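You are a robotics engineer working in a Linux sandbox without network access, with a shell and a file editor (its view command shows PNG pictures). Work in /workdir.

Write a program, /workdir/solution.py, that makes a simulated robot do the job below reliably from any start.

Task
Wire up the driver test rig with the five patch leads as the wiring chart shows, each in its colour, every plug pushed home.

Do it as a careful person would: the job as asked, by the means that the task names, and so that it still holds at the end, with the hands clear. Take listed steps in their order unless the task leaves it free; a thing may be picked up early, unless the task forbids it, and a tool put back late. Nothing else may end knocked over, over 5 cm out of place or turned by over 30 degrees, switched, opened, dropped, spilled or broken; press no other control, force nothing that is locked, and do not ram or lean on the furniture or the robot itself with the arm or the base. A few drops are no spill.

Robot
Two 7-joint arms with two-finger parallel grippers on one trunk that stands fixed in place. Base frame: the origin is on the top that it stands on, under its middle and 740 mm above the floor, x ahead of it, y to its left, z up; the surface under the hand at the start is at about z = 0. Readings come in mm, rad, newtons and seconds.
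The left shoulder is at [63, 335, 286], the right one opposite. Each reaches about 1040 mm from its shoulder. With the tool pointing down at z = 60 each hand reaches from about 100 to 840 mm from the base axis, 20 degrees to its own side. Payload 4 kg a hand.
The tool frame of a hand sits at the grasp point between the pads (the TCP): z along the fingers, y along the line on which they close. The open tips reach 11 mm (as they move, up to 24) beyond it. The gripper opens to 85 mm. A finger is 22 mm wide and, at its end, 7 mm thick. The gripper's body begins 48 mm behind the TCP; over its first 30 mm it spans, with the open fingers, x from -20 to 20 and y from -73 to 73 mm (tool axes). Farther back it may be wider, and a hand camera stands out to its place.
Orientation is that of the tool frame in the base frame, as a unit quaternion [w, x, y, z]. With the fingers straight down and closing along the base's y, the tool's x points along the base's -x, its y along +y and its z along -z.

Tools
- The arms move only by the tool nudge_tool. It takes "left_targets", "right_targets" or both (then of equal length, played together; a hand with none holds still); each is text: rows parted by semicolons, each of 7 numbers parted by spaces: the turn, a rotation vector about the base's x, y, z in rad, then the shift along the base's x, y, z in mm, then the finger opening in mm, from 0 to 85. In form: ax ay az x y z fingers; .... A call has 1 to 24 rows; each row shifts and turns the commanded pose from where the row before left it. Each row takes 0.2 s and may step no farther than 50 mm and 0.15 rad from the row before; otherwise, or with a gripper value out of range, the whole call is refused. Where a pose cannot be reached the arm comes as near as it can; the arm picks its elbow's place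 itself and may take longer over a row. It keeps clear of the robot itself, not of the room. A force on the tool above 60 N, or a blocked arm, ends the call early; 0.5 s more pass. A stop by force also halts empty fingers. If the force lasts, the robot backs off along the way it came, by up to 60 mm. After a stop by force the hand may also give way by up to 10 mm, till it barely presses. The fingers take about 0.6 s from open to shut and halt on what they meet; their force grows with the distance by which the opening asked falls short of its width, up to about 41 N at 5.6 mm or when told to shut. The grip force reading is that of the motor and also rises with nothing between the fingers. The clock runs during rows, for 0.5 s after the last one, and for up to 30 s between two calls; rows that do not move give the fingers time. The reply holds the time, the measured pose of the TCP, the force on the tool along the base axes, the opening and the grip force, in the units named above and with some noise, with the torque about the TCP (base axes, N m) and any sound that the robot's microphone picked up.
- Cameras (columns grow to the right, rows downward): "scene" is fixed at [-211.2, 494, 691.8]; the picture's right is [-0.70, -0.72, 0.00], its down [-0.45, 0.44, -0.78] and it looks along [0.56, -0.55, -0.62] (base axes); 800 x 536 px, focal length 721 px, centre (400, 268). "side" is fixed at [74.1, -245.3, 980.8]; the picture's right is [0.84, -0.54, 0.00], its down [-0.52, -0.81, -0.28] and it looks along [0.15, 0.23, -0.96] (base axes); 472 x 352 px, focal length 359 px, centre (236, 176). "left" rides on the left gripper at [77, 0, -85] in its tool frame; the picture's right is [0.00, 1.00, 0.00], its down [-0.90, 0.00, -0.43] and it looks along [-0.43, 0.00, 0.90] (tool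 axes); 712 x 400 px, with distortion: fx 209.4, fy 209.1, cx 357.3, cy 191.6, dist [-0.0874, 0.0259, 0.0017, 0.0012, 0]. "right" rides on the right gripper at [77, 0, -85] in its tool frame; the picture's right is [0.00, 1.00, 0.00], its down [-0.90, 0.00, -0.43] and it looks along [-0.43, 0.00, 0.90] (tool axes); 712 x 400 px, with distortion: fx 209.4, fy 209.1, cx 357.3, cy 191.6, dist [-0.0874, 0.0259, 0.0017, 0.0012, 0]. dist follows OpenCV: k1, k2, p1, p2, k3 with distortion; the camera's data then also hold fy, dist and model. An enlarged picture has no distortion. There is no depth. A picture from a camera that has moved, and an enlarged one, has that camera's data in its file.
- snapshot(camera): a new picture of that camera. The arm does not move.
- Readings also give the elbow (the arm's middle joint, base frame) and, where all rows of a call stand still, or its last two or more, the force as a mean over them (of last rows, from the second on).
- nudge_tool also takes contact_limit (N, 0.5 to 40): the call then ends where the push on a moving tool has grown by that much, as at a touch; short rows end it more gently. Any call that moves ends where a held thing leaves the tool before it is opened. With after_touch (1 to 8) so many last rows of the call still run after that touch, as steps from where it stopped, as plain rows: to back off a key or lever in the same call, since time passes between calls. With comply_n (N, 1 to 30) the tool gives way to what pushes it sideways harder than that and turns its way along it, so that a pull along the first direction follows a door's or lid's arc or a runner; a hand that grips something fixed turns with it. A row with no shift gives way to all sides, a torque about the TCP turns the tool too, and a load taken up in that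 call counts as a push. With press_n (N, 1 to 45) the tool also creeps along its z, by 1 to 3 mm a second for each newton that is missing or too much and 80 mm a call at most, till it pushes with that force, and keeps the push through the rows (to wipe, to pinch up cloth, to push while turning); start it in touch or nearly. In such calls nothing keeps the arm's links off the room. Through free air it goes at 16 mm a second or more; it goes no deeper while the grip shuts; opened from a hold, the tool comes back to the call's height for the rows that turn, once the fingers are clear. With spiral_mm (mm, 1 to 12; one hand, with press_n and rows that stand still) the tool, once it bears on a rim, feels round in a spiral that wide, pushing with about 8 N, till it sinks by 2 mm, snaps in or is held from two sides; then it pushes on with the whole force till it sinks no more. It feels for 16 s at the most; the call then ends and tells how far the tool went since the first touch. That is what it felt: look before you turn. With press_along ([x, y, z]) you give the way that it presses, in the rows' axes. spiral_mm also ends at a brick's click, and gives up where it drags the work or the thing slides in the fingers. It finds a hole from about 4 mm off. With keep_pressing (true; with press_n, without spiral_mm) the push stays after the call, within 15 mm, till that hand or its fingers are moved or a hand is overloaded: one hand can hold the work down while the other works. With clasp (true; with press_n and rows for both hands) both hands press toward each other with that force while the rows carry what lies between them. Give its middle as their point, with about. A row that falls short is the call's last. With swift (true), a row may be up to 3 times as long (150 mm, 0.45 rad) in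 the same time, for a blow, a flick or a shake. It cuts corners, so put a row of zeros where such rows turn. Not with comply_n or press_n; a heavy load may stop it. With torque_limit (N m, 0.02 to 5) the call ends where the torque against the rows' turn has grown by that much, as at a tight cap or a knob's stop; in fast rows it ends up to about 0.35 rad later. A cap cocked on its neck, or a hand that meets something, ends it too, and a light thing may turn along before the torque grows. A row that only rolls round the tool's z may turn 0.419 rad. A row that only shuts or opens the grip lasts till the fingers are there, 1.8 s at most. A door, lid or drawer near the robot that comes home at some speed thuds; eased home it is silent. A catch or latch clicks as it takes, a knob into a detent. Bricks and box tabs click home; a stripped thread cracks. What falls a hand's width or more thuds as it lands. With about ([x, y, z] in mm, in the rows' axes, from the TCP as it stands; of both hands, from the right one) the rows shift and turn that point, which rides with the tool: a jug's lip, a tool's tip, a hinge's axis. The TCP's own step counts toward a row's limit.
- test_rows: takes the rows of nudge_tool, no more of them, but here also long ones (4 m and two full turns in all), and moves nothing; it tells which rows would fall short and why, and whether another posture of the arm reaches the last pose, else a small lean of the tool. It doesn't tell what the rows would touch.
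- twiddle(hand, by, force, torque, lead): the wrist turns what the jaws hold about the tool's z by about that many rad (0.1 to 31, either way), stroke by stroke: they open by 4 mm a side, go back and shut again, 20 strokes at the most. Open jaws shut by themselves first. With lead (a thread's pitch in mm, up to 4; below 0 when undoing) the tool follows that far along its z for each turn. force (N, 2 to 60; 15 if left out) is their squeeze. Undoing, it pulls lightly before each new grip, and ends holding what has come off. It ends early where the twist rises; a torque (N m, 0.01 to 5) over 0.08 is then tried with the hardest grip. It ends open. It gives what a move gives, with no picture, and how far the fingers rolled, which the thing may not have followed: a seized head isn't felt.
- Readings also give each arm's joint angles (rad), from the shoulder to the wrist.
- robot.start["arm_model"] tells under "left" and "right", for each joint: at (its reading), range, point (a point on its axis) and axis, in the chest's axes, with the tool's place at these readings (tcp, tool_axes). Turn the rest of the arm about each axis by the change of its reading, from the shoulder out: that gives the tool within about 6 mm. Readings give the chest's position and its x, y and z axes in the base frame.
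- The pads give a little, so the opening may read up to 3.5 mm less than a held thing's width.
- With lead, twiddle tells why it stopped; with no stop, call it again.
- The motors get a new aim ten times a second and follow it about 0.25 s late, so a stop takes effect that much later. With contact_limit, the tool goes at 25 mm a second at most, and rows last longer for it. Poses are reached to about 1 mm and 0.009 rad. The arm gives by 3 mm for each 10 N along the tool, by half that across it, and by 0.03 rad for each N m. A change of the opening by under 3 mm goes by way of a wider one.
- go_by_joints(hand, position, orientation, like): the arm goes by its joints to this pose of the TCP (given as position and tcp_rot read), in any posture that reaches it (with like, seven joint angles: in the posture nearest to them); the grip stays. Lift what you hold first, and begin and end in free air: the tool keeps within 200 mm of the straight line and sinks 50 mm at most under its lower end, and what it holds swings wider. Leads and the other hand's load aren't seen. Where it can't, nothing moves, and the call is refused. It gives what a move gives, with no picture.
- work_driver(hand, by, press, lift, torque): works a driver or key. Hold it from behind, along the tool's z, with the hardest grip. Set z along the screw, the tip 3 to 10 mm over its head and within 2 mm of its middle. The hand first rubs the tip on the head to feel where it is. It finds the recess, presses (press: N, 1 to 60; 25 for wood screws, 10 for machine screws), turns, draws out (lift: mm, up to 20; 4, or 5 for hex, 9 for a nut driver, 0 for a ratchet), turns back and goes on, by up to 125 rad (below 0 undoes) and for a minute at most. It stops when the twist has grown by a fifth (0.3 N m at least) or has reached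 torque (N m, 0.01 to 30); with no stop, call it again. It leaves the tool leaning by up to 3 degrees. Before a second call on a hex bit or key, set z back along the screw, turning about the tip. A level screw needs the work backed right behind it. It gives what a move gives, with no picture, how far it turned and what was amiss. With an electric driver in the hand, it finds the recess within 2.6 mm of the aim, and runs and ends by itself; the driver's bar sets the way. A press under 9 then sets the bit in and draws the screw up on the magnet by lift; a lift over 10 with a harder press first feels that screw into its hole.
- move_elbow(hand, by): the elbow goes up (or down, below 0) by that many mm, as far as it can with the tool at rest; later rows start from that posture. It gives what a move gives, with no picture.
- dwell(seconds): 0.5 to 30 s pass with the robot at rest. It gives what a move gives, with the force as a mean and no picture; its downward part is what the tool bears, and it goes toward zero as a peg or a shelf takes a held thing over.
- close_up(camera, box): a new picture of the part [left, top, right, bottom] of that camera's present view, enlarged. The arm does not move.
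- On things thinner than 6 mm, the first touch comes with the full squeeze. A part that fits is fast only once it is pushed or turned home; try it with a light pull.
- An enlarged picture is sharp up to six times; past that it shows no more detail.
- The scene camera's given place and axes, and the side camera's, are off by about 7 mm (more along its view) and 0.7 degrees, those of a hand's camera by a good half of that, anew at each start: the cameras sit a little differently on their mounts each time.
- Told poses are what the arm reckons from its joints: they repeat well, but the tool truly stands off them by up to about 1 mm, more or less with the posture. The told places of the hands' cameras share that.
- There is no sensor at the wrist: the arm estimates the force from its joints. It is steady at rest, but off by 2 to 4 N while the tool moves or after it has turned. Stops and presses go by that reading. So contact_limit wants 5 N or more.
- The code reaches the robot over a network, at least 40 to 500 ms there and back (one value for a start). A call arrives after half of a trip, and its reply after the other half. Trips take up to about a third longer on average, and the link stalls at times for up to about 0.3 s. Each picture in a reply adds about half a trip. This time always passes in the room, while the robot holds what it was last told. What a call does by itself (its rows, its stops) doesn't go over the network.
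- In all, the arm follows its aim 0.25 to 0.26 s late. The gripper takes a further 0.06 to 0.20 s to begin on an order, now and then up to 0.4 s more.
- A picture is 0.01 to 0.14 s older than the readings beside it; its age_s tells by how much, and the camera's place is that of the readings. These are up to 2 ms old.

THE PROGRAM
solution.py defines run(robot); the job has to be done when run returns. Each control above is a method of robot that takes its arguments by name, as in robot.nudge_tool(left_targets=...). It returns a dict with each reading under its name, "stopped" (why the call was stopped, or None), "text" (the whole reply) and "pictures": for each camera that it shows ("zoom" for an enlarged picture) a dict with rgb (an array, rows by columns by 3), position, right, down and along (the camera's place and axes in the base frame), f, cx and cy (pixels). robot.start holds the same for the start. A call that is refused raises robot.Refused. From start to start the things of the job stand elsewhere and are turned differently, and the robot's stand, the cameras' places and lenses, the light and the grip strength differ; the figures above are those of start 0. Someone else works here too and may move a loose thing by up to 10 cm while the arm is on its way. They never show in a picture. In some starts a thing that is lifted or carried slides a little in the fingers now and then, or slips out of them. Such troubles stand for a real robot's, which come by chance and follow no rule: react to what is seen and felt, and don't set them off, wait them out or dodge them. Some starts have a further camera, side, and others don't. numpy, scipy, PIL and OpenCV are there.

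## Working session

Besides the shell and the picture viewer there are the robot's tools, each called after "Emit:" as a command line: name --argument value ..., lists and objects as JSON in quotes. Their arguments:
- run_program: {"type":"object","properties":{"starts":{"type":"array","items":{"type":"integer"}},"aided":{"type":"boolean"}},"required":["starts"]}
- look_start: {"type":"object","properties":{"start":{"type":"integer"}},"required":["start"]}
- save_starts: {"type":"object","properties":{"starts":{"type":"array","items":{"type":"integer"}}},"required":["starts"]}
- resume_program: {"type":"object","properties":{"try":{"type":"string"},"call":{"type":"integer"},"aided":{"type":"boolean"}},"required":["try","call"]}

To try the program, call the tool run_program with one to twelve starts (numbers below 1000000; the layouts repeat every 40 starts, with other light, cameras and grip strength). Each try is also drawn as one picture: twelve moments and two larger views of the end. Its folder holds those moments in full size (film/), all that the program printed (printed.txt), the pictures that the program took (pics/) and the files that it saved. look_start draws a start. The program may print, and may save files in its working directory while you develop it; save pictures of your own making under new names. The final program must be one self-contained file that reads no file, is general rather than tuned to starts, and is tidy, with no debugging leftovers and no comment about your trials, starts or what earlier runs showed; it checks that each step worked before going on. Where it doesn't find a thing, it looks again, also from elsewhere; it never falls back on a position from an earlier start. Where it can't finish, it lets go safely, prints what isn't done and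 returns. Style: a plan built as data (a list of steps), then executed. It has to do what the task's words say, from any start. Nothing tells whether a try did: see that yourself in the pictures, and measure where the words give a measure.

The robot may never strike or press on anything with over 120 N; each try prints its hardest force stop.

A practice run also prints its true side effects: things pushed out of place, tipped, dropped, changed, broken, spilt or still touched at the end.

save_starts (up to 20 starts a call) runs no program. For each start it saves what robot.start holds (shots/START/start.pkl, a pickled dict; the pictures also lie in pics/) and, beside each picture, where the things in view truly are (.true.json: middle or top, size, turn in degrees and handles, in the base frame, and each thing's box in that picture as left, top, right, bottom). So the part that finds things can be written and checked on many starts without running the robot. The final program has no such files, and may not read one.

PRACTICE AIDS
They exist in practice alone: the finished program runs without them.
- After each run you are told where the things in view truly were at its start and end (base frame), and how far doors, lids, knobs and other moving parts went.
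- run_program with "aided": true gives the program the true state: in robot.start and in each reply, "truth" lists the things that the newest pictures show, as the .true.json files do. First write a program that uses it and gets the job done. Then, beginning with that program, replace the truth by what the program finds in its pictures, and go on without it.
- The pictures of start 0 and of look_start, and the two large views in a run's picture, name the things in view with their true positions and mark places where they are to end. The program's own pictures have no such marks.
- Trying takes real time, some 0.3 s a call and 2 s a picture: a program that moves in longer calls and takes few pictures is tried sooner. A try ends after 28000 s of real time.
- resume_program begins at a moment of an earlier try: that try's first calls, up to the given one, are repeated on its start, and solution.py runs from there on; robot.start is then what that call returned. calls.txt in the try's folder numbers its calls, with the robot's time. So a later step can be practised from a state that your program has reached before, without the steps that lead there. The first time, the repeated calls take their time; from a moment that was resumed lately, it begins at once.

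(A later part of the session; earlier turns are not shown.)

```bash
cd /workdir; ls; wc -l src/*.py; cat build.py
```

```text
am.py
am2.py
build.py
co.py
dv.py
e1.py
e2.py
e3.py
e4.py
e5.py
en.py
hd.py
held_data.py
hv.py
kin.py
ld.py
lib0.py
lib1.py
mont.py
mv.py
old
ov.py
pics
pu.py
rdn.py
runs
seat.py
shots
so.py
solution.py
src
start0
t1.py
t10.py
t11.py
t12.py
t13.py
t14.py
t15.py
t16.py
t2.py
t3.py
t4.py
t5.py
t6.py
t7.py
t8.py
t9.py
tmp
top_data.py
tr.py
trk.py
trk2.py
   16 src/a_head.py
  107 src/b_geom.py
  183 src/c_rig.py
  188 src/d_bench.py
   70 src/e_held.py
  141 src/f_arms.py
  126 src/g_room.py
  513 src/h_job.py
   50 src/z_dbg.py
 1394 total
import glob,sys,re
final=len(sys.argv)>1 and sys.argv[1]=='final'
s=''.join(open(f).read() for f in sorted(glob.glob('/workdir/src/*.py')) if not(final and 'z_dbg' in f))
if final: s=''.join(l for l in s.splitlines(True) if '# DBG' not in l)
open(sys.argv[2] if len(sys.argv)>2 else '/workdir/solution.py','w').write(s)
compile(s,'s','exec')
```

```bash
cd /workdir; cat src/h_job.py
```

```text
# ---------------------------------------------------------------- the job

VIEWPOINTS = ((275, 0, -4), (250, -170, -4), (330, 110, -14))    # x, y from the rig's middle, tilt


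class Job:
    def __init__(self, robot):
        self.arm, self.idle_arm = Arm(robot, "left"), Arm(robot, "right")
        self.rig = self.room = self.chart = self.top = self.plugs = self.order = None
        self.filled = set()      # sockets whose plug snapped home
        self.watched = set()     # sockets whose look is checked against that after every step
        self.doubtful = set()    # sockets that the fingers have to check
        self.outs = {}           # how far each socket's plug stood out at the last look
        self.pops = 0            # the sounds of a plug leaving its socket that are accounted for
        self.tried = []          # where the lead in work was gripped since a plug last went home

    def sockets_of(self, colour):
        return {index for index, shown in enumerate(self.chart) if shown == colour}

    def wired(self, colour):
        return self.chart is not None and self.sockets_of(colour) <= self.filled - self.doubtful

    def gate(self, index):
        """Where the cable leaves a plug that sits in this socket."""
        return self.rig.point(BARREL_FRONT - SLEEVE_END, self.rig.along[index])[:2]

    # ------------------------------------------------------------ getting ready

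    def raise_idle_arm(self):
        self.idle_arm.jump(pose_at((520, -335), 620, 180, -60))

    def find_rig(self):
        for y, tilt in ((30, 8), (-90, 14), (80, 2)):
            self.arm.jump(pose_at((300, y), 300, 0, tilt))
            self.rig = find_driver([self.arm.look(box) for box in ((0, 0, 400, 226), (312, 0, 712, 226))])
            if self.rig is not None:
                return
        raise Trouble("the driver box was not found")

    def measure_sockets(self):
        """Find where the hand's camera sits, and the sockets as this arm reckons them."""
        arm, rough = self.arm, self.rig
        near, middle = min(120, 90 - rough.origin[1]), min(0, 70 - rough.origin[1])
        for back in (0.0, 20.0, -15.0):
            arm.move(pose_at(rough.point(10 + back, middle), 250, 0, 40), grip=OPEN, settle=2)
            outline = FingerOutline(arm.look((222, 190, 492, 342)), arm.gap)
            if not outline.place_camera():
                continue
            views = []
            for before, along, height, tilt in ((40, middle, 230, 18), (80, near, 135, 22), (80, near - 200, 135, 22)):
                arm.move(pose_at(rough.point(before + back, along), height, 0, tilt), settle=3)
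                reach = 300 if height > 200 else 230
                for ends in ((along - reach, along + 30), (along - 30, along + reach)):
                    corners = [rough.point(0, np.clip(end, -305, 305), z) for end in ends for z in (0, 72)]
                    views.append(arm.look(arm.box_round(corners)))
            self.rig = measure_rig(views, rough, outline)
            note("survey", self.rig and self.rig.origin, arm.mount.shift, np.degrees(arm.mount.turn))  # DBG
            if self.rig is not None:
                self.room = Room(arm, self.rig)
                return
        raise Trouble("the ten sockets were not found")

    def read_wiring(self):
        for before, along, tilt in ((10, -24, 48), (-10, -50, 53), (30, 0, 50)):
            self.arm.move(pose_at(self.rig.point(before, min(along, 70 - self.rig.origin[1])), 250, 0, tilt), settle=1)
            left, top, right, bottom = self.arm.box_round([self.rig.point(-250, end, 185) for end in (-250, 210)])
            self.chart = read_chart(self.arm.look((left, top - 60, right, bottom + 60)))
            if self.chart is not None:
                return
        raise Trouble("the wiring chart could not be read")

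    # ------------------------------------------------------------ looking at the leads

    def overview(self, viewpoint=VIEWPOINTS[0]):
        """Look down on the whole bench and on the plugs in their sockets."""
        arm, rig = self.arm, self.rig
        x, sideways, tilt = viewpoint
        pose, here = pose_at((x, min(rig.origin[1], 40.0) + sideways), 300, 0, tilt), arm.pose
        try:
            arm.move(pose_at(here, max(here[2], 170), *here[3:]), pose, settle=1)
        except Trouble as trouble:
            note("overview", trouble)  # DBG
            arm.jump(pose)
        arm.fingers(OPEN)
        joints = arm.reading("joint angles")
        if abs(joints[2]) > 0.6 or joints[1] < 0 or abs(joints[4]) > 1.0:
            arm.jump(pose)
        views = [arm.look(box) for box in ((0, 0, 400, 226), (312, 0, 712, 226))]
        tag("over", 2, rig=rig, filled=self.filled, shift=arm.mount.shift, turn=arm.mount.turn)  # DBG
        middle = rig.origin[:2]
        self.top = TopView(views, (20, middle[1] - 580), middle + (0, 435), 1.0, self.room.on_bench)
        self.plugs = {colour: self.top.plugs(colour) for colour in COLOURS}
        self.check_sockets(TopView(views, middle - (150, 320), middle + (0, 320), 0.7, self.room.on_bench, rig.origin[2]))

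    def check_sockets(self, seats):
        """Doubt a socket where a plug is missing or hangs loose, and all of them if one was heard to come out."""
        self.outs = {index: seats.stand_out(self.chart[index], self.rig.socket(index), self.rig.yaw) for index in range(SOCKET_COUNT)}
        self.doubtful |= {index for index in self.watched if (self.outs[index] < math.inf) != (index in self.filled)}
        if self.arm.heard.count("pop") > self.pops:
            self.doubtful |= self.filled
        self.pops = self.arm.heard.count("pop")
        if self.doubtful: note("DOUBT", self.doubtful, self.outs)  # DBG

    def loose_plugs(self, colour):
        """The plugs of that colour that lie on the bench."""
        seated = [self.rig.socket(index) - 10 * self.rig.inward for index in self.sockets_of(colour) & self.filled]
        plugs = [plug for plug in self.plugs[colour] if all(distance(plug.place, place) > 40 for place in seated)]
        return plugs[:2 - len(seated)]

    def choose_order(self):
        """Leads go first that lie on top, and whose cable will then cover the fewest other plugs."""
        places = {colour: [self.rig.local(plug.place) for plug in self.loose_plugs(colour)] for colour in COLOURS}
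        above = {colour: self.top.lying_on(colour) for colour in COLOURS}
        self.order = []
        while len(self.order) < len(COLOURS):
            waiting = [colour for colour in COLOURS if colour not in self.order]

            def harm(colour):
                low, high = sorted(self.rig.along[list(self.sockets_of(colour))])
                covered = sum(before < 200 and low - 40 < along < high + 40
                              for name in waiting if name != colour for before, along in places[name])
                nearest = min((before for before, _ in places[colour]), default=400)
                return 3 * len(above[colour] & set(waiting)) + covered + nearest / 150
            self.order.append(min(waiting, key=harm))
        note("order", self.order, {k: v for k, v in above.items() if v})  # DBG

    # ------------------------------------------------------------ choosing

    def setbacks(self, places, within=15):
        return sum(distance(places, earlier) < within for earlier in self.tried)

    def open_sockets(self, colour, hold):
        """The empty sockets of that colour that a plug so held can be brought into."""
        return [index for index in sorted(self.sockets_of(colour) - self.filled) if self.room.aim_pose(hold, index) is not None]

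    def best_grasp(self, pieces):
        """The easiest way to grip one of these pieces, with all that counts against it as its cost."""
        options = []
        for piece in pieces:
            doubt = 2.0 * self.setbacks(piece.place) + 4 * max(0.0, 1.1 - piece.score)
            for grasp in sorted(self.room.grasps(piece), key=lambda grasp: grasp.cost)[:6]:
                grasp.cost += finger_room(self.top, grasp)[0] + doubt
                if grasp.firm:
                    grasp.cost += abs(grasp.pose[3]) / 250 + 2.0 * (not self.open_sockets(piece.colour, usual_hold(grasp.pose[4])))
                options.append(grasp)
        return min(options, key=lambda grasp: grasp.cost, default=None)

    def choose_grasp(self, colour):
        """A loose plug if one can be had, else the cable of a loose lead; None if the lead has to come out again."""
        for viewpoint in VIEWPOINTS[1:]:
            if not self.loose_plugs(colour):
                self.overview(viewpoint)
        grasp = self.best_grasp(self.loose_plugs(colour))
        note("choose", colour, [(p.place, p.yaw, p.score) for p in self.loose_plugs(colour)], grasp and grasp.cost)  # DBG
        if self.sockets_of(colour) & self.filled:
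            return grasp if grasp is not None and grasp.cost < 8 and len(self.tried) < 5 else None
        if grasp is None or grasp.cost > 6:
            cable = self.best_grasp(self.top.cables(colour)[:40])
            grasp = min(filter(None, (grasp, cable)), key=lambda grasp: grasp.cost + 2 * (grasp is cable), default=None)
        if grasp is None:
            raise Trouble("no part of it can be gripped")
        return grasp

    def crowding(self, spots, radius, colour):
        """What speaks against laying a plug on these spots: other leads there, and above all their loose plugs."""
        plugs = [plug for name in COLOURS if name != colour for plug in self.loose_plugs(name)]
        return 12 * self.top.clutter(spots, radius, colour) + sum(1.5 * ramp(distance(spots, plug.place), 2 * radius, radius) for plug in plugs)

    def landing(self, colour, goal):
        """The cost and the place of the best spot for the free end of a lead whose held end goes to the goal."""
        spots = self.room.spots
        costs = (4 * (1 - self.room.ease(spots, bearing(spots - goal), 35, 35)) + self.crowding(spots, 45, colour)
                 + np.maximum(np.abs(distance(spots, goal) - 205) - 40, 0) / 8 + 100 * ~self.room.hang_pose(spots)[1])
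        return costs.min(), spots[costs.argmin()]

    def resting_pose(self, grasp):
        """The pose that lays what is gripped on a free spot, where it is easy to take up again."""
        spots, piece = self.room.spots, grasp.piece
        for index in self.sockets_of(piece.colour) & self.filled:
            spots = spots[distance(spots, self.gate(index)) < TETHER]
        crowding = self.crowding(spots, 35, piece.colour) + 0.7 * self.setbacks(spots, 45)
        options = []
        for turn in range(-150, 151, 30):
            poses = shifted(grip_pose(spots, grasp.pose[3] + turn, grasp.pose[4]), 2 * UP)
            yaw = (piece.yaw + turn + 70) % 360 - 70
            costs = (6 * (1 - self.room.ease(spots, yaw, 18, 20)) + crowding + distance(spots, self.arm.place) / 400
                     + abs(turn) / 300 + abs(yaw - 45) / 300)
            allowed = self.room.allows(poses)
            options += zip(costs[allowed], poses[allowed])
        if not options:
            raise Trouble(f"there is no room to lay the {piece.colour} lead down")
        return min(options, key=lambda option: option[0])[1]

    # ------------------------------------------------------------ handling

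    def close_on(self, pose, opening, gaps):
        """Lower the open fingers to this pose and shut them on something of that width."""
        arm = self.arm
        arm.move(drawn_back(pose, 80), drawn_back(pose, 23), grip=opening, step=35, settle=3)
        if arm.slide(pose[:3] - arm.place, step=5, contact_limit=8):
            note("descent stopped", arm.place - pose[:3])  # DBG
            if arm.place[2] > pose[2] + 4:
                raise Trouble("the fingers landed on something")
            arm.slide(0.5 * UP)
        arm.fingers(0.0)
        note("grip", pose, opening, "gap", arm.gap)  # DBG
        return gaps[0] < arm.gap < gaps[1]

    def pick_up(self, grasp):
        """Look at the piece from close by and grip it where it then lies."""
        arm, seen = self.arm, grasp.piece
        hover = drawn_back(grasp.pose)
        hover = self.room.first_allowed(np.array([shifted(hover, 25 * heading(hover[3])), hover]))[0]
        arm.move(shifted(hover, 55 * UP), hover, settle=3)
        top = TopView([arm.look((200, 50, 514, 226))], seen.place - 100, seen.place + 100, 0.5, self.room.on_bench)
        tag("hover", grasp=grasp.pose)  # DBG
        pieces, period = (top.plugs(seen.colour), 360) if seen.kind == "plug" else (top.cables(seen.colour), 180)
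        near = [piece for piece in pieces if distance(piece.place, seen.place) < 15 and (piece.yaw - seen.yaw + 20) % period < 40]
        if not near:
            raise Trouble(f"the {seen.kind} is not where it was seen")
        piece = min(near, key=lambda piece: distance(piece.place, seen.place))
        grasp = min(self.room.grasps(piece), key=lambda new: np.abs(new.pose - grasp.pose)[3:].sum(), default=None)
        if grasp is None or abs(grasp.pose[3] - hover[3]) > 30:
            raise Trouble(f"the {seen.kind} lies out of reach")
        cost, opening, slide = finger_room(top, grasp)
        note("grasp", piece, "cost", cost, "firm", grasp.firm)  # DBG
        if not self.close_on(shifted(grasp.pose, slide * heading(grasp.pose[3])), opening, GAPS[piece.kind]):
            raise Trouble(f"the fingers did not close on the {seen.kind} alone")
        grasp.firm &= arm.place[2] < grasp.pose[2] + 2
        return grasp, hold_of(piece, arm.pose)

    def grip_seated(self, index, out):
        """Grip the plug that stands that far out of a socket; tells whether one was there."""
        pose = self.room.aim_pose(usual_hold(), index, out - PIN_LENGTH)
        self.arm.move(shifted(drawn_back(pose), 55 * UP - 20 * self.rig.inward))
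        return self.close_on(pose, 26, GAPS["seated plug"])

    def settle_doubt(self, index):
        """Feel whether there is a plug in this socket, and push it home."""
        note("FEEL", index)  # DBG
        self.doubtful.discard(index)
        self.watched.discard(index)
        out = self.outs[index]
        if not self.grip_seated(index, np.clip(out, 3.0, 10.0) if out < math.inf else 3.0):
            self.filled.discard(index)
        elif self.push_home(index, usual_hold(), self.arm.heard.count("snap"), (14, 18)):
            self.filled.add(index)
        elif index not in self.filled and self.holds_plug():
            self.carry(*self.pull_out(index))

    def pull_out(self, index):
        """Draw the gripped plug out of its socket. It slides in the fingers as it comes, so the grip is not firm."""
        note("PULL", index)  # DBG
        self.filled.discard(index)
        self.arm.slide(-(PIN_LENGTH + 26) * self.rig.inward, step=4, settle=2)
        self.pops = self.arm.heard.count("pop")
        return Grasp(Piece("plug", self.chart[index], self.arm.place[:2], self.rig.yaw), self.arm.pose, False, 0.0), usual_hold()

    def lifted(self):
        """Two poses that take the hand off the bench and away from the boxes."""
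        here = self.arm.pose
        out = -max(0.0, 90 - self.rig.local(here)[0]) * self.rig.inward
        return shifted(drawn_back(here, 35), 0.3 * out), shifted(drawn_back(here, 35), out + 35 * UP)

    def lower_to(self, goal):
        self.arm.move(pose_at(goal, CARRY_HEIGHT, *goal[3:]), goal, step=28, settle=3)

    def let_go(self):
        """Open the fingers and draw them straight back, if they are down among the leads."""
        arm = self.arm
        if arm.grip == 0:
            arm.fingers(max(24.0, arm.gap + 6))
        if arm.place[2] < CARRY_HEIGHT:
            out = -max(0.0, 45 - self.rig.local(arm.place)[0]) * self.rig.inward
            arm.slide(-20 * arm.tool[:, 2] + 0.2 * out, step=20)
            arm.slide(-70 * arm.tool[:, 2] + 0.8 * out, step=40, settle=1)

    def depth(self, index, hold):
        """How far the held plug's pin is in the socket."""
        return (self.arm.place + self.arm.tool @ hold.tip - self.rig.socket(index)) @ self.rig.inward

    def holds_plug(self):
        return self.arm.grip == 0 and self.arm.gap > GAPS["plug"][0]

    def holds_something(self):
        return self.arm.grip == 0 and self.arm.gap > GAPS["cable"][0]

    def load(self):
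        """The force with which the hand pushes towards the sockets, and a shift that eases the load across that."""
        force, inward = self.arm.reading("force"), self.rig.inward
        return -force @ inward, (force - (force @ inward) * inward) / (2.5 * STIFFNESS)

    def push(self, index, hold, force):
        """Push the plug on into its socket with about that force."""
        pushing, aside = self.load()
        way = max(PIN_LENGTH - self.depth(index, hold), 0) + max((force - pushing) / STIFFNESS, 3)
        self.arm.slide(way * self.rig.inward + aside * (pushing > 10), step=3, settle=2, contact_limit=force + 8)
        arm = self.arm; note("push", force, "depth", self.depth(index, hold), arm.reading("force"), arm.state.get("heard"), bool(arm.state["stopped"]), "gap", arm.gap)  # DBG

    def ease_off(self):
        for _ in range(3):
            pushing, aside = self.load()
            if abs(pushing) > 2.5 or np.linalg.norm(aside) > 1.5:
                self.arm.slide(aside - pushing / STIFFNESS * self.rig.inward, step=4, settle=2)

    def push_home(self, index, hold, snaps, forces=(14, 20, 27)):
        """Push harder and harder until one more snap is heard, then the last bit of the way; tells whether it was."""
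        def snapped():
            return self.arm.heard.count("snap") > snaps

        for force in forces:
            if self.holds_plug() and not snapped():
                self.push(index, hold, force)
        if not snapped():
            self.ease_off()    # a jammed plug may straighten and snap as the load comes off
        if self.holds_plug() and snapped():
            self.push(index, hold, 15)
        self.ease_off()
        return snapped()

    def check_hold(self, index, hold):
        """See how the plug sits in the fingers now. One that stays askew is better gripped anew, if that may help."""
        arm = self.arm
        if not self.holds_plug():
            raise Trouble("the plug has slipped out of the fingers")
        view = arm.look(arm.box_round(arm.place + np.array([(42, 0, 22), (-52, 0, 22), (-40, 0, 5)]) @ arm.tool.T))
        tag("aim", 1, hold=hold, rig=self.rig, shift=arm.mount.shift, turn=arm.mount.turn)  # DBG
        seen = see_hold(view, hold) or hold
        sunk = (hold.tip - seen.pitched(0.0).tip) @ hold.axes[2]
        if self.room.aim_pose(seen.levelled(), index) is not None:
            seen = seen.levelled()
        if (abs(seen.pitch) > 13 or sunk > 3.6) and len(self.tried) < 3:
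            raise Trouble("the plug has shifted in the fingers")
        return seen

    def enter(self, index, hold, rise):
        """Put the pin's tip into the socket, and lever a plug that is still pitched straight there."""
        arm, inward = self.arm, self.rig.inward
        near = self.room.aim_pose(hold, index, 5.0)
        if near is None:
            raise Trouble("the plug has slid too far in the fingers")
        arm.move(drawn_back(near, rise), step=8, settle=3)
        arm.slide(14 * inward, step=3, contact_limit=12)
        note("enter", index, "rise", rise, "roll", near[5], "depth", self.depth(index, hold), arm.reading("force"), "gap", arm.gap, "tilt", near[4])  # DBG
        if abs(hold.pitch) > 3 and self.depth(index, hold) > 1.5:
            arm.slide(arm.tool @ (hold.tip - hold.pitched(0.0).tip), step=2, settle=2)
            hold = hold.pitched(0.0)
            note("lever", self.depth(index, hold), arm.reading("force"), "gap", arm.gap)  # DBG
            arm.slide(max(9 - self.depth(index, hold), 1) * inward, step=3, contact_limit=10)
            note("levered", self.depth(index, hold), arm.reading("force"), "gap", arm.gap)  # DBG
        return hold

    def plug_into(self, index, gripped):
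        """Bring the plug before its socket, feel the pin in and push until the plug snaps home."""
        arm, inward, snaps = self.arm, self.rig.inward, self.arm.heard.count("snap")
        self.lower_to(self.room.first_allowed(np.array([self.room.aim_pose(gripped, index, by) for by in (45, 30, 14)]))[0])
        self.watched.add(index)
        for rise in (1.0, 3.5, -1.5, 6.0, -4.0):
            hold = self.enter(index, self.check_hold(index, gripped), rise)
            if self.depth(index, hold) > 3.5:
                break
            arm.slide(-(self.depth(index, hold) + 14) * inward, settle=3)
        else:
            raise Trouble("the pin missed the socket")
        if not self.push_home(index, hold, snaps):
            if self.holds_plug():
                self.pull_out(index)
            else:
                self.let_go()
            raise Trouble("the plug did not snap home")
        self.filled.add(index)
        self.tried = []

    def put_down(self, goal):
        note("put down", goal)  # DBG
        if self.arm.place[2] < CARRY_HEIGHT - 10:
            self.arm.move(*self.lifted(), step=28)
        self.lower_to(goal)

    def give_up(self, grasp):
        """Lay down what is still in the fingers, on a good spot if the arm gets there."""
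        self.arm.slide(np.zeros(3), settle=3)
        if self.holds_something():
            try:
                self.put_down(self.resting_pose(grasp))
            except Trouble:
                self.arm.slide((32 - self.arm.place[2]) * UP, contact_limit=8)

    def hang_up(self, colour, pose):
        """Lift a loose lead till it hangs free. If it catches on wired leads, their plugs have to be checked."""
        gently = {"contact_limit": 12} if self.filled else {}
        try:
            self.arm.move(*self.lifted(), pose, step=28, settle=3, **gently)
        except Trouble:
            if self.holds_something():
                above = self.top.lying_on(colour)
                self.doubtful |= {index for index in self.filled if self.chart[index] in above} or self.filled
            raise

    def carry(self, grasp, hold):
        """Bring a gripped plug into a socket, or else to a better place.

        A loose lead is first lifted till it hangs free, so that it comes to lie on top of the others.
        Its right socket is better filled first: the hand then turns the other plug without twisting the cable.
        """
        colour = grasp.piece.colour
        sockets = self.open_sockets(colour, hold) if grasp.firm else []
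        rest = None if sockets else self.resting_pose(grasp)
        goals = {index: self.gate(index) for index in sockets} or {None: rest[:2]}
        try:
            if self.sockets_of(colour) & self.filled:
                index = next(iter(goals))
                self.arm.move(*self.lifted(), step=28)
            else:
                landings = {index: self.landing(colour, goal) for index, goal in goals.items()}
                index = min(landings, key=lambda index: landings[index][0] + 1.5 * (index == min(self.sockets_of(colour))))
                note("landing", index, landings[index])  # DBG
                self.hang_up(colour, self.room.hang_pose(landings[index][1])[0])
            if sockets:
                self.plug_into(index, hold)
            else:
                self.put_down(rest)
        except Trouble as trouble:
            note("holding", trouble, self.arm.gap, self.arm.pose)  # DBG
            self.give_up(grasp)
            raise

    def advance(self, colour):
        """Do the next thing that this lead needs."""
        for index in self.sockets_of(colour) & self.doubtful:
            return self.settle_doubt(index)
        grasp = self.choose_grasp(colour)
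        if grasp is not None:
            self.tried.append(grasp.piece.place)
            return self.carry(*self.pick_up(grasp))
        index, self.tried = min(self.sockets_of(colour) & self.filled), []
        if self.grip_seated(index, 0.0):
            return self.carry(*self.pull_out(index))
        self.filled.discard(index)

    def wire(self, colour):
        """Go on with a lead until both its plugs have snapped home and are seen in their sockets."""
        self.tried = []
        for _ in range(10):
            if self.wired(colour):
                return
            try:
                self.advance(colour)
            except Trouble as trouble:
                note("TROUBLE", trouble)  # DBG
                print(f"The {colour} lead: {trouble}.")
            self.let_go()
            self.overview()

    def withdraw(self):
        """Set down whatever is still held, let go and lift the hand."""
        arm = self.arm
        if self.room is None:
            return
        if self.holds_something() and arm.place[2] > CARRY_HEIGHT:
            arm.slide(-max(0.0, 90 - self.rig.local(arm.place)[0]) * self.rig.inward)
            arm.slide((32 - arm.place[2]) * UP, contact_limit=8)
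        self.let_go()


# ---------------------------------------------------------------- the plan

ROUNDS = 3    # later rounds do nothing unless a lead was left unfinished or has been disturbed


@dataclass
class Step:
    name: str
    action: object
    arguments: tuple = ()


def survey_plan():
    return [Step("raising the right arm", Job.raise_idle_arm),
            Step("finding the rig", Job.find_rig),
            Step("measuring the sockets", Job.measure_sockets),
            Step("reading the chart", Job.read_wiring),
            Step("looking for the leads", Job.overview),
            Step("choosing their order", Job.choose_order)]


def wiring_plan(order):
    return [Step(f"wiring the {colour} lead", Job.wire, (colour,)) for colour in ROUNDS * order]


def execute(job, plan):
    """Run the steps in their order; tells whether all of them went through."""
    for step in plan:
        try:
            step.action(job, *step.arguments)
        except Exception as error:
            import traceback; note("STOP", traceback.format_exc())  # DBG
            print(f"Stopped while {step.name}: {error}.")
            return False
    return True


def run(robot):
    robot = Recorder(robot)  # DBG
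    job = Job(robot)
    if not (execute(job, survey_plan()) and execute(job, wiring_plan(job.order))):
        execute(job, [Step("letting go", Job.withdraw)])
    print(len(job.filled), [w for w in job.arm.heard.split() if w != "snap"])  # DBG
    robot.save()  # DBG
    missing = [colour for colour in COLOURS if not job.wired(colour)]
    print(f"Not wired: {', '.join(missing)}." if missing else "All five leads are wired.")
```

```bash
cd /workdir; cat src/a_head.py src/b_geom.py src/c_rig.py
```

```text
"""Wire up the driver test rig: five patch leads, ten plugs, as the wiring chart shows.

Units are mm and degrees, in the base frame. The left arm does the work; the right one is raised
out of its way. A pose is (x, y, z, yaw, tilt, roll): the fingers point down, a held plug's pin
points along the heading yaw, and the fingertips lean forward by tilt and to the left by roll.
Yaw is not wrapped, so it also tells which way round the wrist has turned.
"""
import itertools
import math
from dataclasses import dataclass

import cv2
import numpy as np
from scipy import ndimage, optimize
from scipy.spatial.transform import Rotation


# ---------------------------------------------------------------- geometry and pictures

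UP = np.array([0.0, 0.0, 1.0])
FINGERS_DOWN = np.diag([-1.0, 1.0, -1.0])


def heading(yaw):
    return np.stack([np.cos(np.radians(yaw)), np.sin(np.radians(yaw)), np.zeros(np.shape(yaw))], -1)


def bearing(vector):
    return np.degrees(np.arctan2(vector[..., 1], vector[..., 0]))


def wrap(angle):
    return (angle + 180.0) % 360.0 - 180.0


def distance(one, other):
    """How far apart places lie on the bench."""
    return np.linalg.norm(np.asarray(one)[..., :2] - np.asarray(other)[..., :2], axis=-1)


def pose_at(place, z, yaw, tilt=0.0, roll=0.0):
    place = np.asarray(place, float)
    return np.stack(np.broadcast_arrays(place[..., 0], place[..., 1], z, yaw, tilt, roll), -1)


def attitude(pose):
    """The tool's axes in a pose, as the columns of a matrix."""
    angles = np.asarray(pose)[..., [3, 5, 4]] * [1, 1, -1]
    matrices = Rotation.from_euler("ZXY", angles.reshape(-1, 3), degrees=True).as_matrix()
    return matrices.reshape(angles.shape + (3,)) @ FINGERS_DOWN


def shifted(pose, shift):
    return pose + np.concatenate([shift, np.zeros_like(shift)], -1)


def from_quaternion(q):
    return Rotation.from_quat([q[1], q[2], q[3], q[0]]).as_matrix()


def lookup(image, uv):
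    """The image's values at these (column, row) places; NaN outside it."""
    uv = np.asarray(uv, np.float32)
    flat = uv.reshape(-1, 2)
    count = len(flat)
    padded = np.resize(flat, (-(-count // 1024), 1024, 2))
    found = cv2.remap(image, padded, None, cv2.INTER_LINEAR, borderValue=(np.nan,) * 4)
    return found.reshape(-1, *image.shape[2:])[:count].reshape(uv.shape[:-1] + image.shape[2:])


def plane_grid(origin, across, down, columns, rows):
    """Points of a plane, laid out like the pixels of a picture."""
    return (np.asarray(origin, float) + np.arange(columns)[None, :, None] * np.asarray(across)
            + np.arange(rows)[:, None, None] * np.asarray(down))


class Mount:
    """Where a hand's camera sits in the tool frame: as told, and as corrected from pictures."""

    def __init__(self, start, hand):
        picture, tool = start["pictures"][hand], from_quaternion(start[hand + "_tcp_rot"])
        self.place = tool.T @ (np.array(picture["position"]) - start[hand + "_position"])
        self.axes = tool.T @ np.array([picture["right"], picture["down"], picture["along"]]).T
        self.shift, self.turn = np.zeros(3), np.zeros(3)


class View:
    """An enlarged picture of a hand's camera, with the tool's pose when it was taken."""

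    def __init__(self, picture, mount):
        self.mount = mount
        self.rgb = picture["rgb"].astype(np.float32)
        self.log = np.log(self.rgb + 6.0)
        self.f, self.centre = picture["f"], np.array([picture["cx"], picture["cy"]])
        self.tool = np.array([picture["right"], picture["down"], picture["along"]]).T @ mount.axes.T
        self.tcp = np.array(picture["position"]) - self.tool @ mount.place

    def camera(self):
        """The camera's place and axes in the tool frame."""
        return self.mount.place + self.mount.shift, self.mount.axes @ Rotation.from_rotvec(self.mount.turn).as_matrix()

    def project_tool(self, points):
        place, axes = self.camera()
        local = (points - place) @ axes
        return self.centre + self.f * local[..., :2] / np.maximum(local[..., 2:], 1e-3)

    def project(self, points):
        return self.project_tool((points - self.tcp) @ self.tool)

    def eye(self):
        return self.tcp + self.tool @ self.camera()[0]

    def rays(self, uv):
        flat = (np.asarray(uv, float) - self.centre) / self.f
        return np.concatenate([flat, np.ones_like(flat[..., :1])], -1) @ (self.tool @ self.camera()[1]).T

    def on_plane(self, uv, point, normal):
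        rays, eye = self.rays(uv), self.eye()
        return eye + rays * (np.dot(point - eye, normal) / (rays @ normal))[..., None]

    def sample(self, points):
        return lookup(self.log, self.project(points))


# ---------------------------------------------------------------- the fingers, the sockets and the chart

SOCKET_COUNT = 10
DISC_RADIUS = 9.0
RING_RADIUS = 2.7


@dataclass
class Rig:
    """The row of box faces: a point of it at socket height, the way into it, the sockets along it."""
    origin: np.ndarray
    yaw: float
    along: np.ndarray = None

    @property
    def inward(self):
        return heading(self.yaw)

    @property
    def left(self):
        return heading(self.yaw + 90)

    def socket(self, index):
        return self.origin + self.along[index] * self.left

    def point(self, before, along, z=0.0):
        """The place that far before the faces and that far along the row."""
        before, along = np.asarray(before)[..., None], np.asarray(along)[..., None]
        return self.origin * [1, 1, 0] - before * self.inward + along * self.left + z * UP

    def local(self, points):
        """How far points lie before the faces and along the row."""
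        offset = np.asarray(points)[..., :2] - self.origin[:2]
        return -offset @ self.inward[:2], offset @ self.left[:2]


class FingerOutline:
    """The edges of the two open fingers against a bright ground: they show where the camera sits."""

    def __init__(self, view, gap):
        y = gap / 2
        edges = [((10, y + 2, 8.6), (10, y + 5.5, 8.6), 6), ((5, y, 11), (-5, y, 11), 10), ((-11, y, 3), (-11, y, -22), 14)]
        one = np.vstack([np.linspace(*edge) for edge in edges])
        self.view, self.points = view, np.vstack([one, one * [1, -1, 1]])
        bright = cv2.GaussianBlur(view.rgb.max(2), (0, 0), 0.8)
        level = 0.45 * np.percentile(bright, 15) + 0.45 * np.percentile(bright, 75)
        dark = cv2.morphologyEx((bright < level).astype(np.uint8), cv2.MORPH_OPEN, np.ones((5, 5), np.uint8)) > 0
        signed = np.where(dark, 0.5 - ndimage.distance_transform_edt(dark), ndimage.distance_transform_edt(~dark) - 0.5)
        self.distance = cv2.GaussianBlur(signed.astype(np.float32), (0, 0), 1.0)

    def misfit(self, shift=0.0):
        uv = self.view.project_tool(self.points - shift)
        return ndimage.map_coordinates(self.distance, [uv[..., 1], uv[..., 0]], order=1, cval=20.0)

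    def place_camera(self):
        shifts = np.array(list(itertools.product(np.arange(-14.0, 14.1), repeat=3)))
        best = shifts[np.minimum(np.abs(self.misfit(shifts[:, None])), 5.0).mean(1).argmin()]
        self.view.mount.shift = self.view.mount.shift + optimize.least_squares(self.misfit, best, loss="cauchy").x
        return np.median(np.abs(self.misfit())) < 1.5


def annulus(inner, outer, scale):
    reach = int(outer / scale) + 1
    radius = scale * np.hypot(*np.mgrid[-reach:reach + 1, -reach:reach + 1])
    kernel = ((radius >= inner) & (radius <= outer)).astype(np.float32)
    return kernel / kernel.sum()


def face_picture(view, rig, along, height, scale):
    """The plane of the faces between two places along the row, seen from straight before it."""
    corner = rig.origin + along[1] * rig.left + height * UP
    grid = plane_grid(corner, -scale * rig.left, -scale * UP, int((along[1] - along[0]) / scale), int(2 * height / scale))
    return view.sample(grid), grid


def find_driver(views):
    """A first idea of the rig, from the foot of the orange driver box."""
    scale = 2.0
    grid = plane_grid((250, -330, 0), (0, scale, 0), (scale, 0, 0), 330, 140)
    found = np.zeros(grid.shape[:2], bool)
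    for view in views:
        red, green, blue = np.moveaxis(np.nan_to_num(view.sample(grid)), -1, 0)
        found |= (red - green > 0.3) & (green - blue > 0.25) & (red - green < 1.1)
    found = ndimage.binary_opening(found, np.ones((4, 12)))
    labels, count = ndimage.label(ndimage.binary_closing(np.pad(found, 20), np.ones((1, 30)))[20:-20, 20:-20])
    for label in sorted(range(1, count + 1), key=lambda label: -np.sum(labels == label)):
        points = grid[labels == label]
        front = np.percentile(points[:, 0], 3)
        low, high = np.percentile(points[points[:, 0] < front + 14, 1], [1, 99])
        if 165 < high - low < 250:
            return Rig(np.array([front, (low + high) / 2 + 65, 36.0]), 0.0)
    return None


def disc_centre(view, rig, guess):
    """The middle of a socket's disc in the picture, from a circle fitted to its rim."""
    angles = np.linspace(0, 2 * np.pi, 48, endpoint=False)
    spokes = np.cos(angles)[:, None] * rig.left + np.sin(angles)[:, None] * UP
    radii = np.arange(5.5, 12.6, 0.2)
    for _ in range(2):
        profile = view.sample(guess + spokes[:, None] * radii[:, None])
        step = np.nan_to_num(np.linalg.norm(np.exp(profile[:, 4:] / 2) - np.exp(profile[:, :-4] / 2), axis=2)) ** 3
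        rim = (step * radii[2:-2]).sum(1) / (step.sum(1) + 1e-9)
        terms = np.c_[np.cos(angles), np.sin(angles), np.ones(48), np.cos(2 * angles)]
        fit = optimize.least_squares(lambda x: terms @ x - rim, [0, 0, DISC_RADIUS, 0], loss="cauchy", f_scale=0.2)
        guess = guess + fit.x[0] * rig.left + fit.x[1] * UP
    good = np.median(np.abs(fit.fun)) < 0.25 and abs(fit.x[2] - DISC_RADIUS) < 1.2
    return view.project(guess) if good else None


def find_discs(view, rig):
    """Where the picture shows sockets: an even disc of the right size on an even face of another colour."""
    scale = 0.5
    picture, grid = face_picture(view, rig, (-340, 340), 32, scale)
    seen = np.isfinite(picture[..., 0])
    picture = np.nan_to_num(picture)
    means, spread = [], 0.0
    for kernel in (annulus(4.5, 7.5, scale), annulus(10.5, 12.5, scale)):
        means.append(cv2.filter2D(picture, -1, kernel))
        spread = spread + np.maximum(cv2.filter2D(picture ** 2, -1, kernel) - means[-1] ** 2, 0).sum(2)
    score = np.linalg.norm(means[0] - means[1], axis=2) / np.sqrt(spread + 0.01)
    score[ndimage.minimum_filter(seen, 49, mode="constant") == 0] = 0
    peaks = (score > 1.5) & (score == ndimage.maximum_filter(score, 61))
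    return [uv for uv in (disc_centre(view, rig, place) for place in grid[peaks]) if uv is not None]


def measure_rig(views, rough, outline):
    """Fit the rig and the camera's mount to the sockets seen from several places, and to the fingers."""
    seen = [(view, uv) for view in views for uv in find_discs(view, rough)]
    if len(seen) < SOCKET_COUNT:
        return None
    places = np.array([view.on_plane(uv, rough.origin, rough.inward) for view, uv in seen])
    keep = np.flatnonzero(np.abs(places[:, 2] - np.median(places[:, 2])) < 14)
    along = rough.local(places)[1]
    keep = keep[np.argsort(-along[keep])]
    groups = np.split(keep, np.flatnonzero(-np.diff(along[keep]) > 20) + 1)
    if len(groups) != SOCKET_COUNT:
        return None
    mount = views[0].mount

    def rig_of(x):
        return Rig(rough.point(x[6], 0.0, x[7]), rough.yaw + x[8], x[9:])

    def misfit(x):
        mount.shift, mount.turn, rig = x[:3], np.radians(x[3:6]), rig_of(x)
        sockets = [seen[i][0].project(rig.socket(k)) - seen[i][1] for k, group in enumerate(groups) for i in group]
        return np.concatenate([np.ravel(sockets), outline.misfit(), x[3:6] / 0.3])

    first = np.r_[mount.shift, np.degrees(mount.turn), 0, rough.origin[2], 0, [along[g].mean() for g in groups]]
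    best = optimize.least_squares(misfit, first, loss="soft_l1").x
    errors = misfit(best)[:2 * len(keep)]
    rig = rig_of(best)
    middle = (rig.along[0] + rig.along[-1]) / 2
    good = np.percentile(np.abs(errors), 90) < 3.0 and np.all(np.abs(np.diff(rig.along) + 65) < 35)
    return Rig(rig.origin + middle * rig.left, rig.yaw, rig.along - middle) if good else None


def read_chart(view):
    """The colours of the chart's ten dots, in the order of the sockets from the left."""
    smooth = cv2.GaussianBlur(view.rgb, (0, 0), 1.0)
    pale = (smooth.min(2) > 0.7 * smooth.max(2)) & (smooth.min(2) > np.percentile(smooth.min(2), 60))
    hue, strength, value = np.moveaxis(cv2.cvtColor(smooth / np.median(smooth[pale], 0), cv2.COLOR_RGB2HSV), -1, 0)
    vivid = (strength > 0.4) & (value > 0.3)
    masks = {"red": vivid & ((hue < 13) | (hue > 335)), "yellow": vivid & (hue > 39) & (hue < 75),
             "green": vivid & (hue > 95) & (hue < 170), "blue": vivid & (hue > 200) & (hue < 250),
             "black": (strength < 0.4) & (value < 0.42)}
    for width in (9, 7, 11):
        dots = []
        for colour, mask in masks.items():
            round_only = cv2.morphologyEx(mask.astype(np.uint8), cv2.MORPH_OPEN,
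                                          cv2.getStructuringElement(cv2.MORPH_ELLIPSE, (width, width)))
            _, _, boxes, middles = cv2.connectedComponentsWithStats(round_only)
            dots += [(*middle, colour) for box, middle in zip(boxes, middles) if max(box[2:4]) < 2.8 * width]
        for one, other in itertools.combinations([dot for dot in dots if dot[2] != "black"], 2):
            if abs(one[0] - other[0]) > 150:
                slope = (other[1] - one[1]) / (other[0] - one[0])
                row = [dot for dot in dots if abs(dot[1] - one[1] - slope * (dot[0] - one[0])) < 5]
                colours = [dot[2] for dot in sorted(row, reverse=True)]
                if sorted(colours) == sorted(2 * list(masks)):
                    return colours
    return None
```

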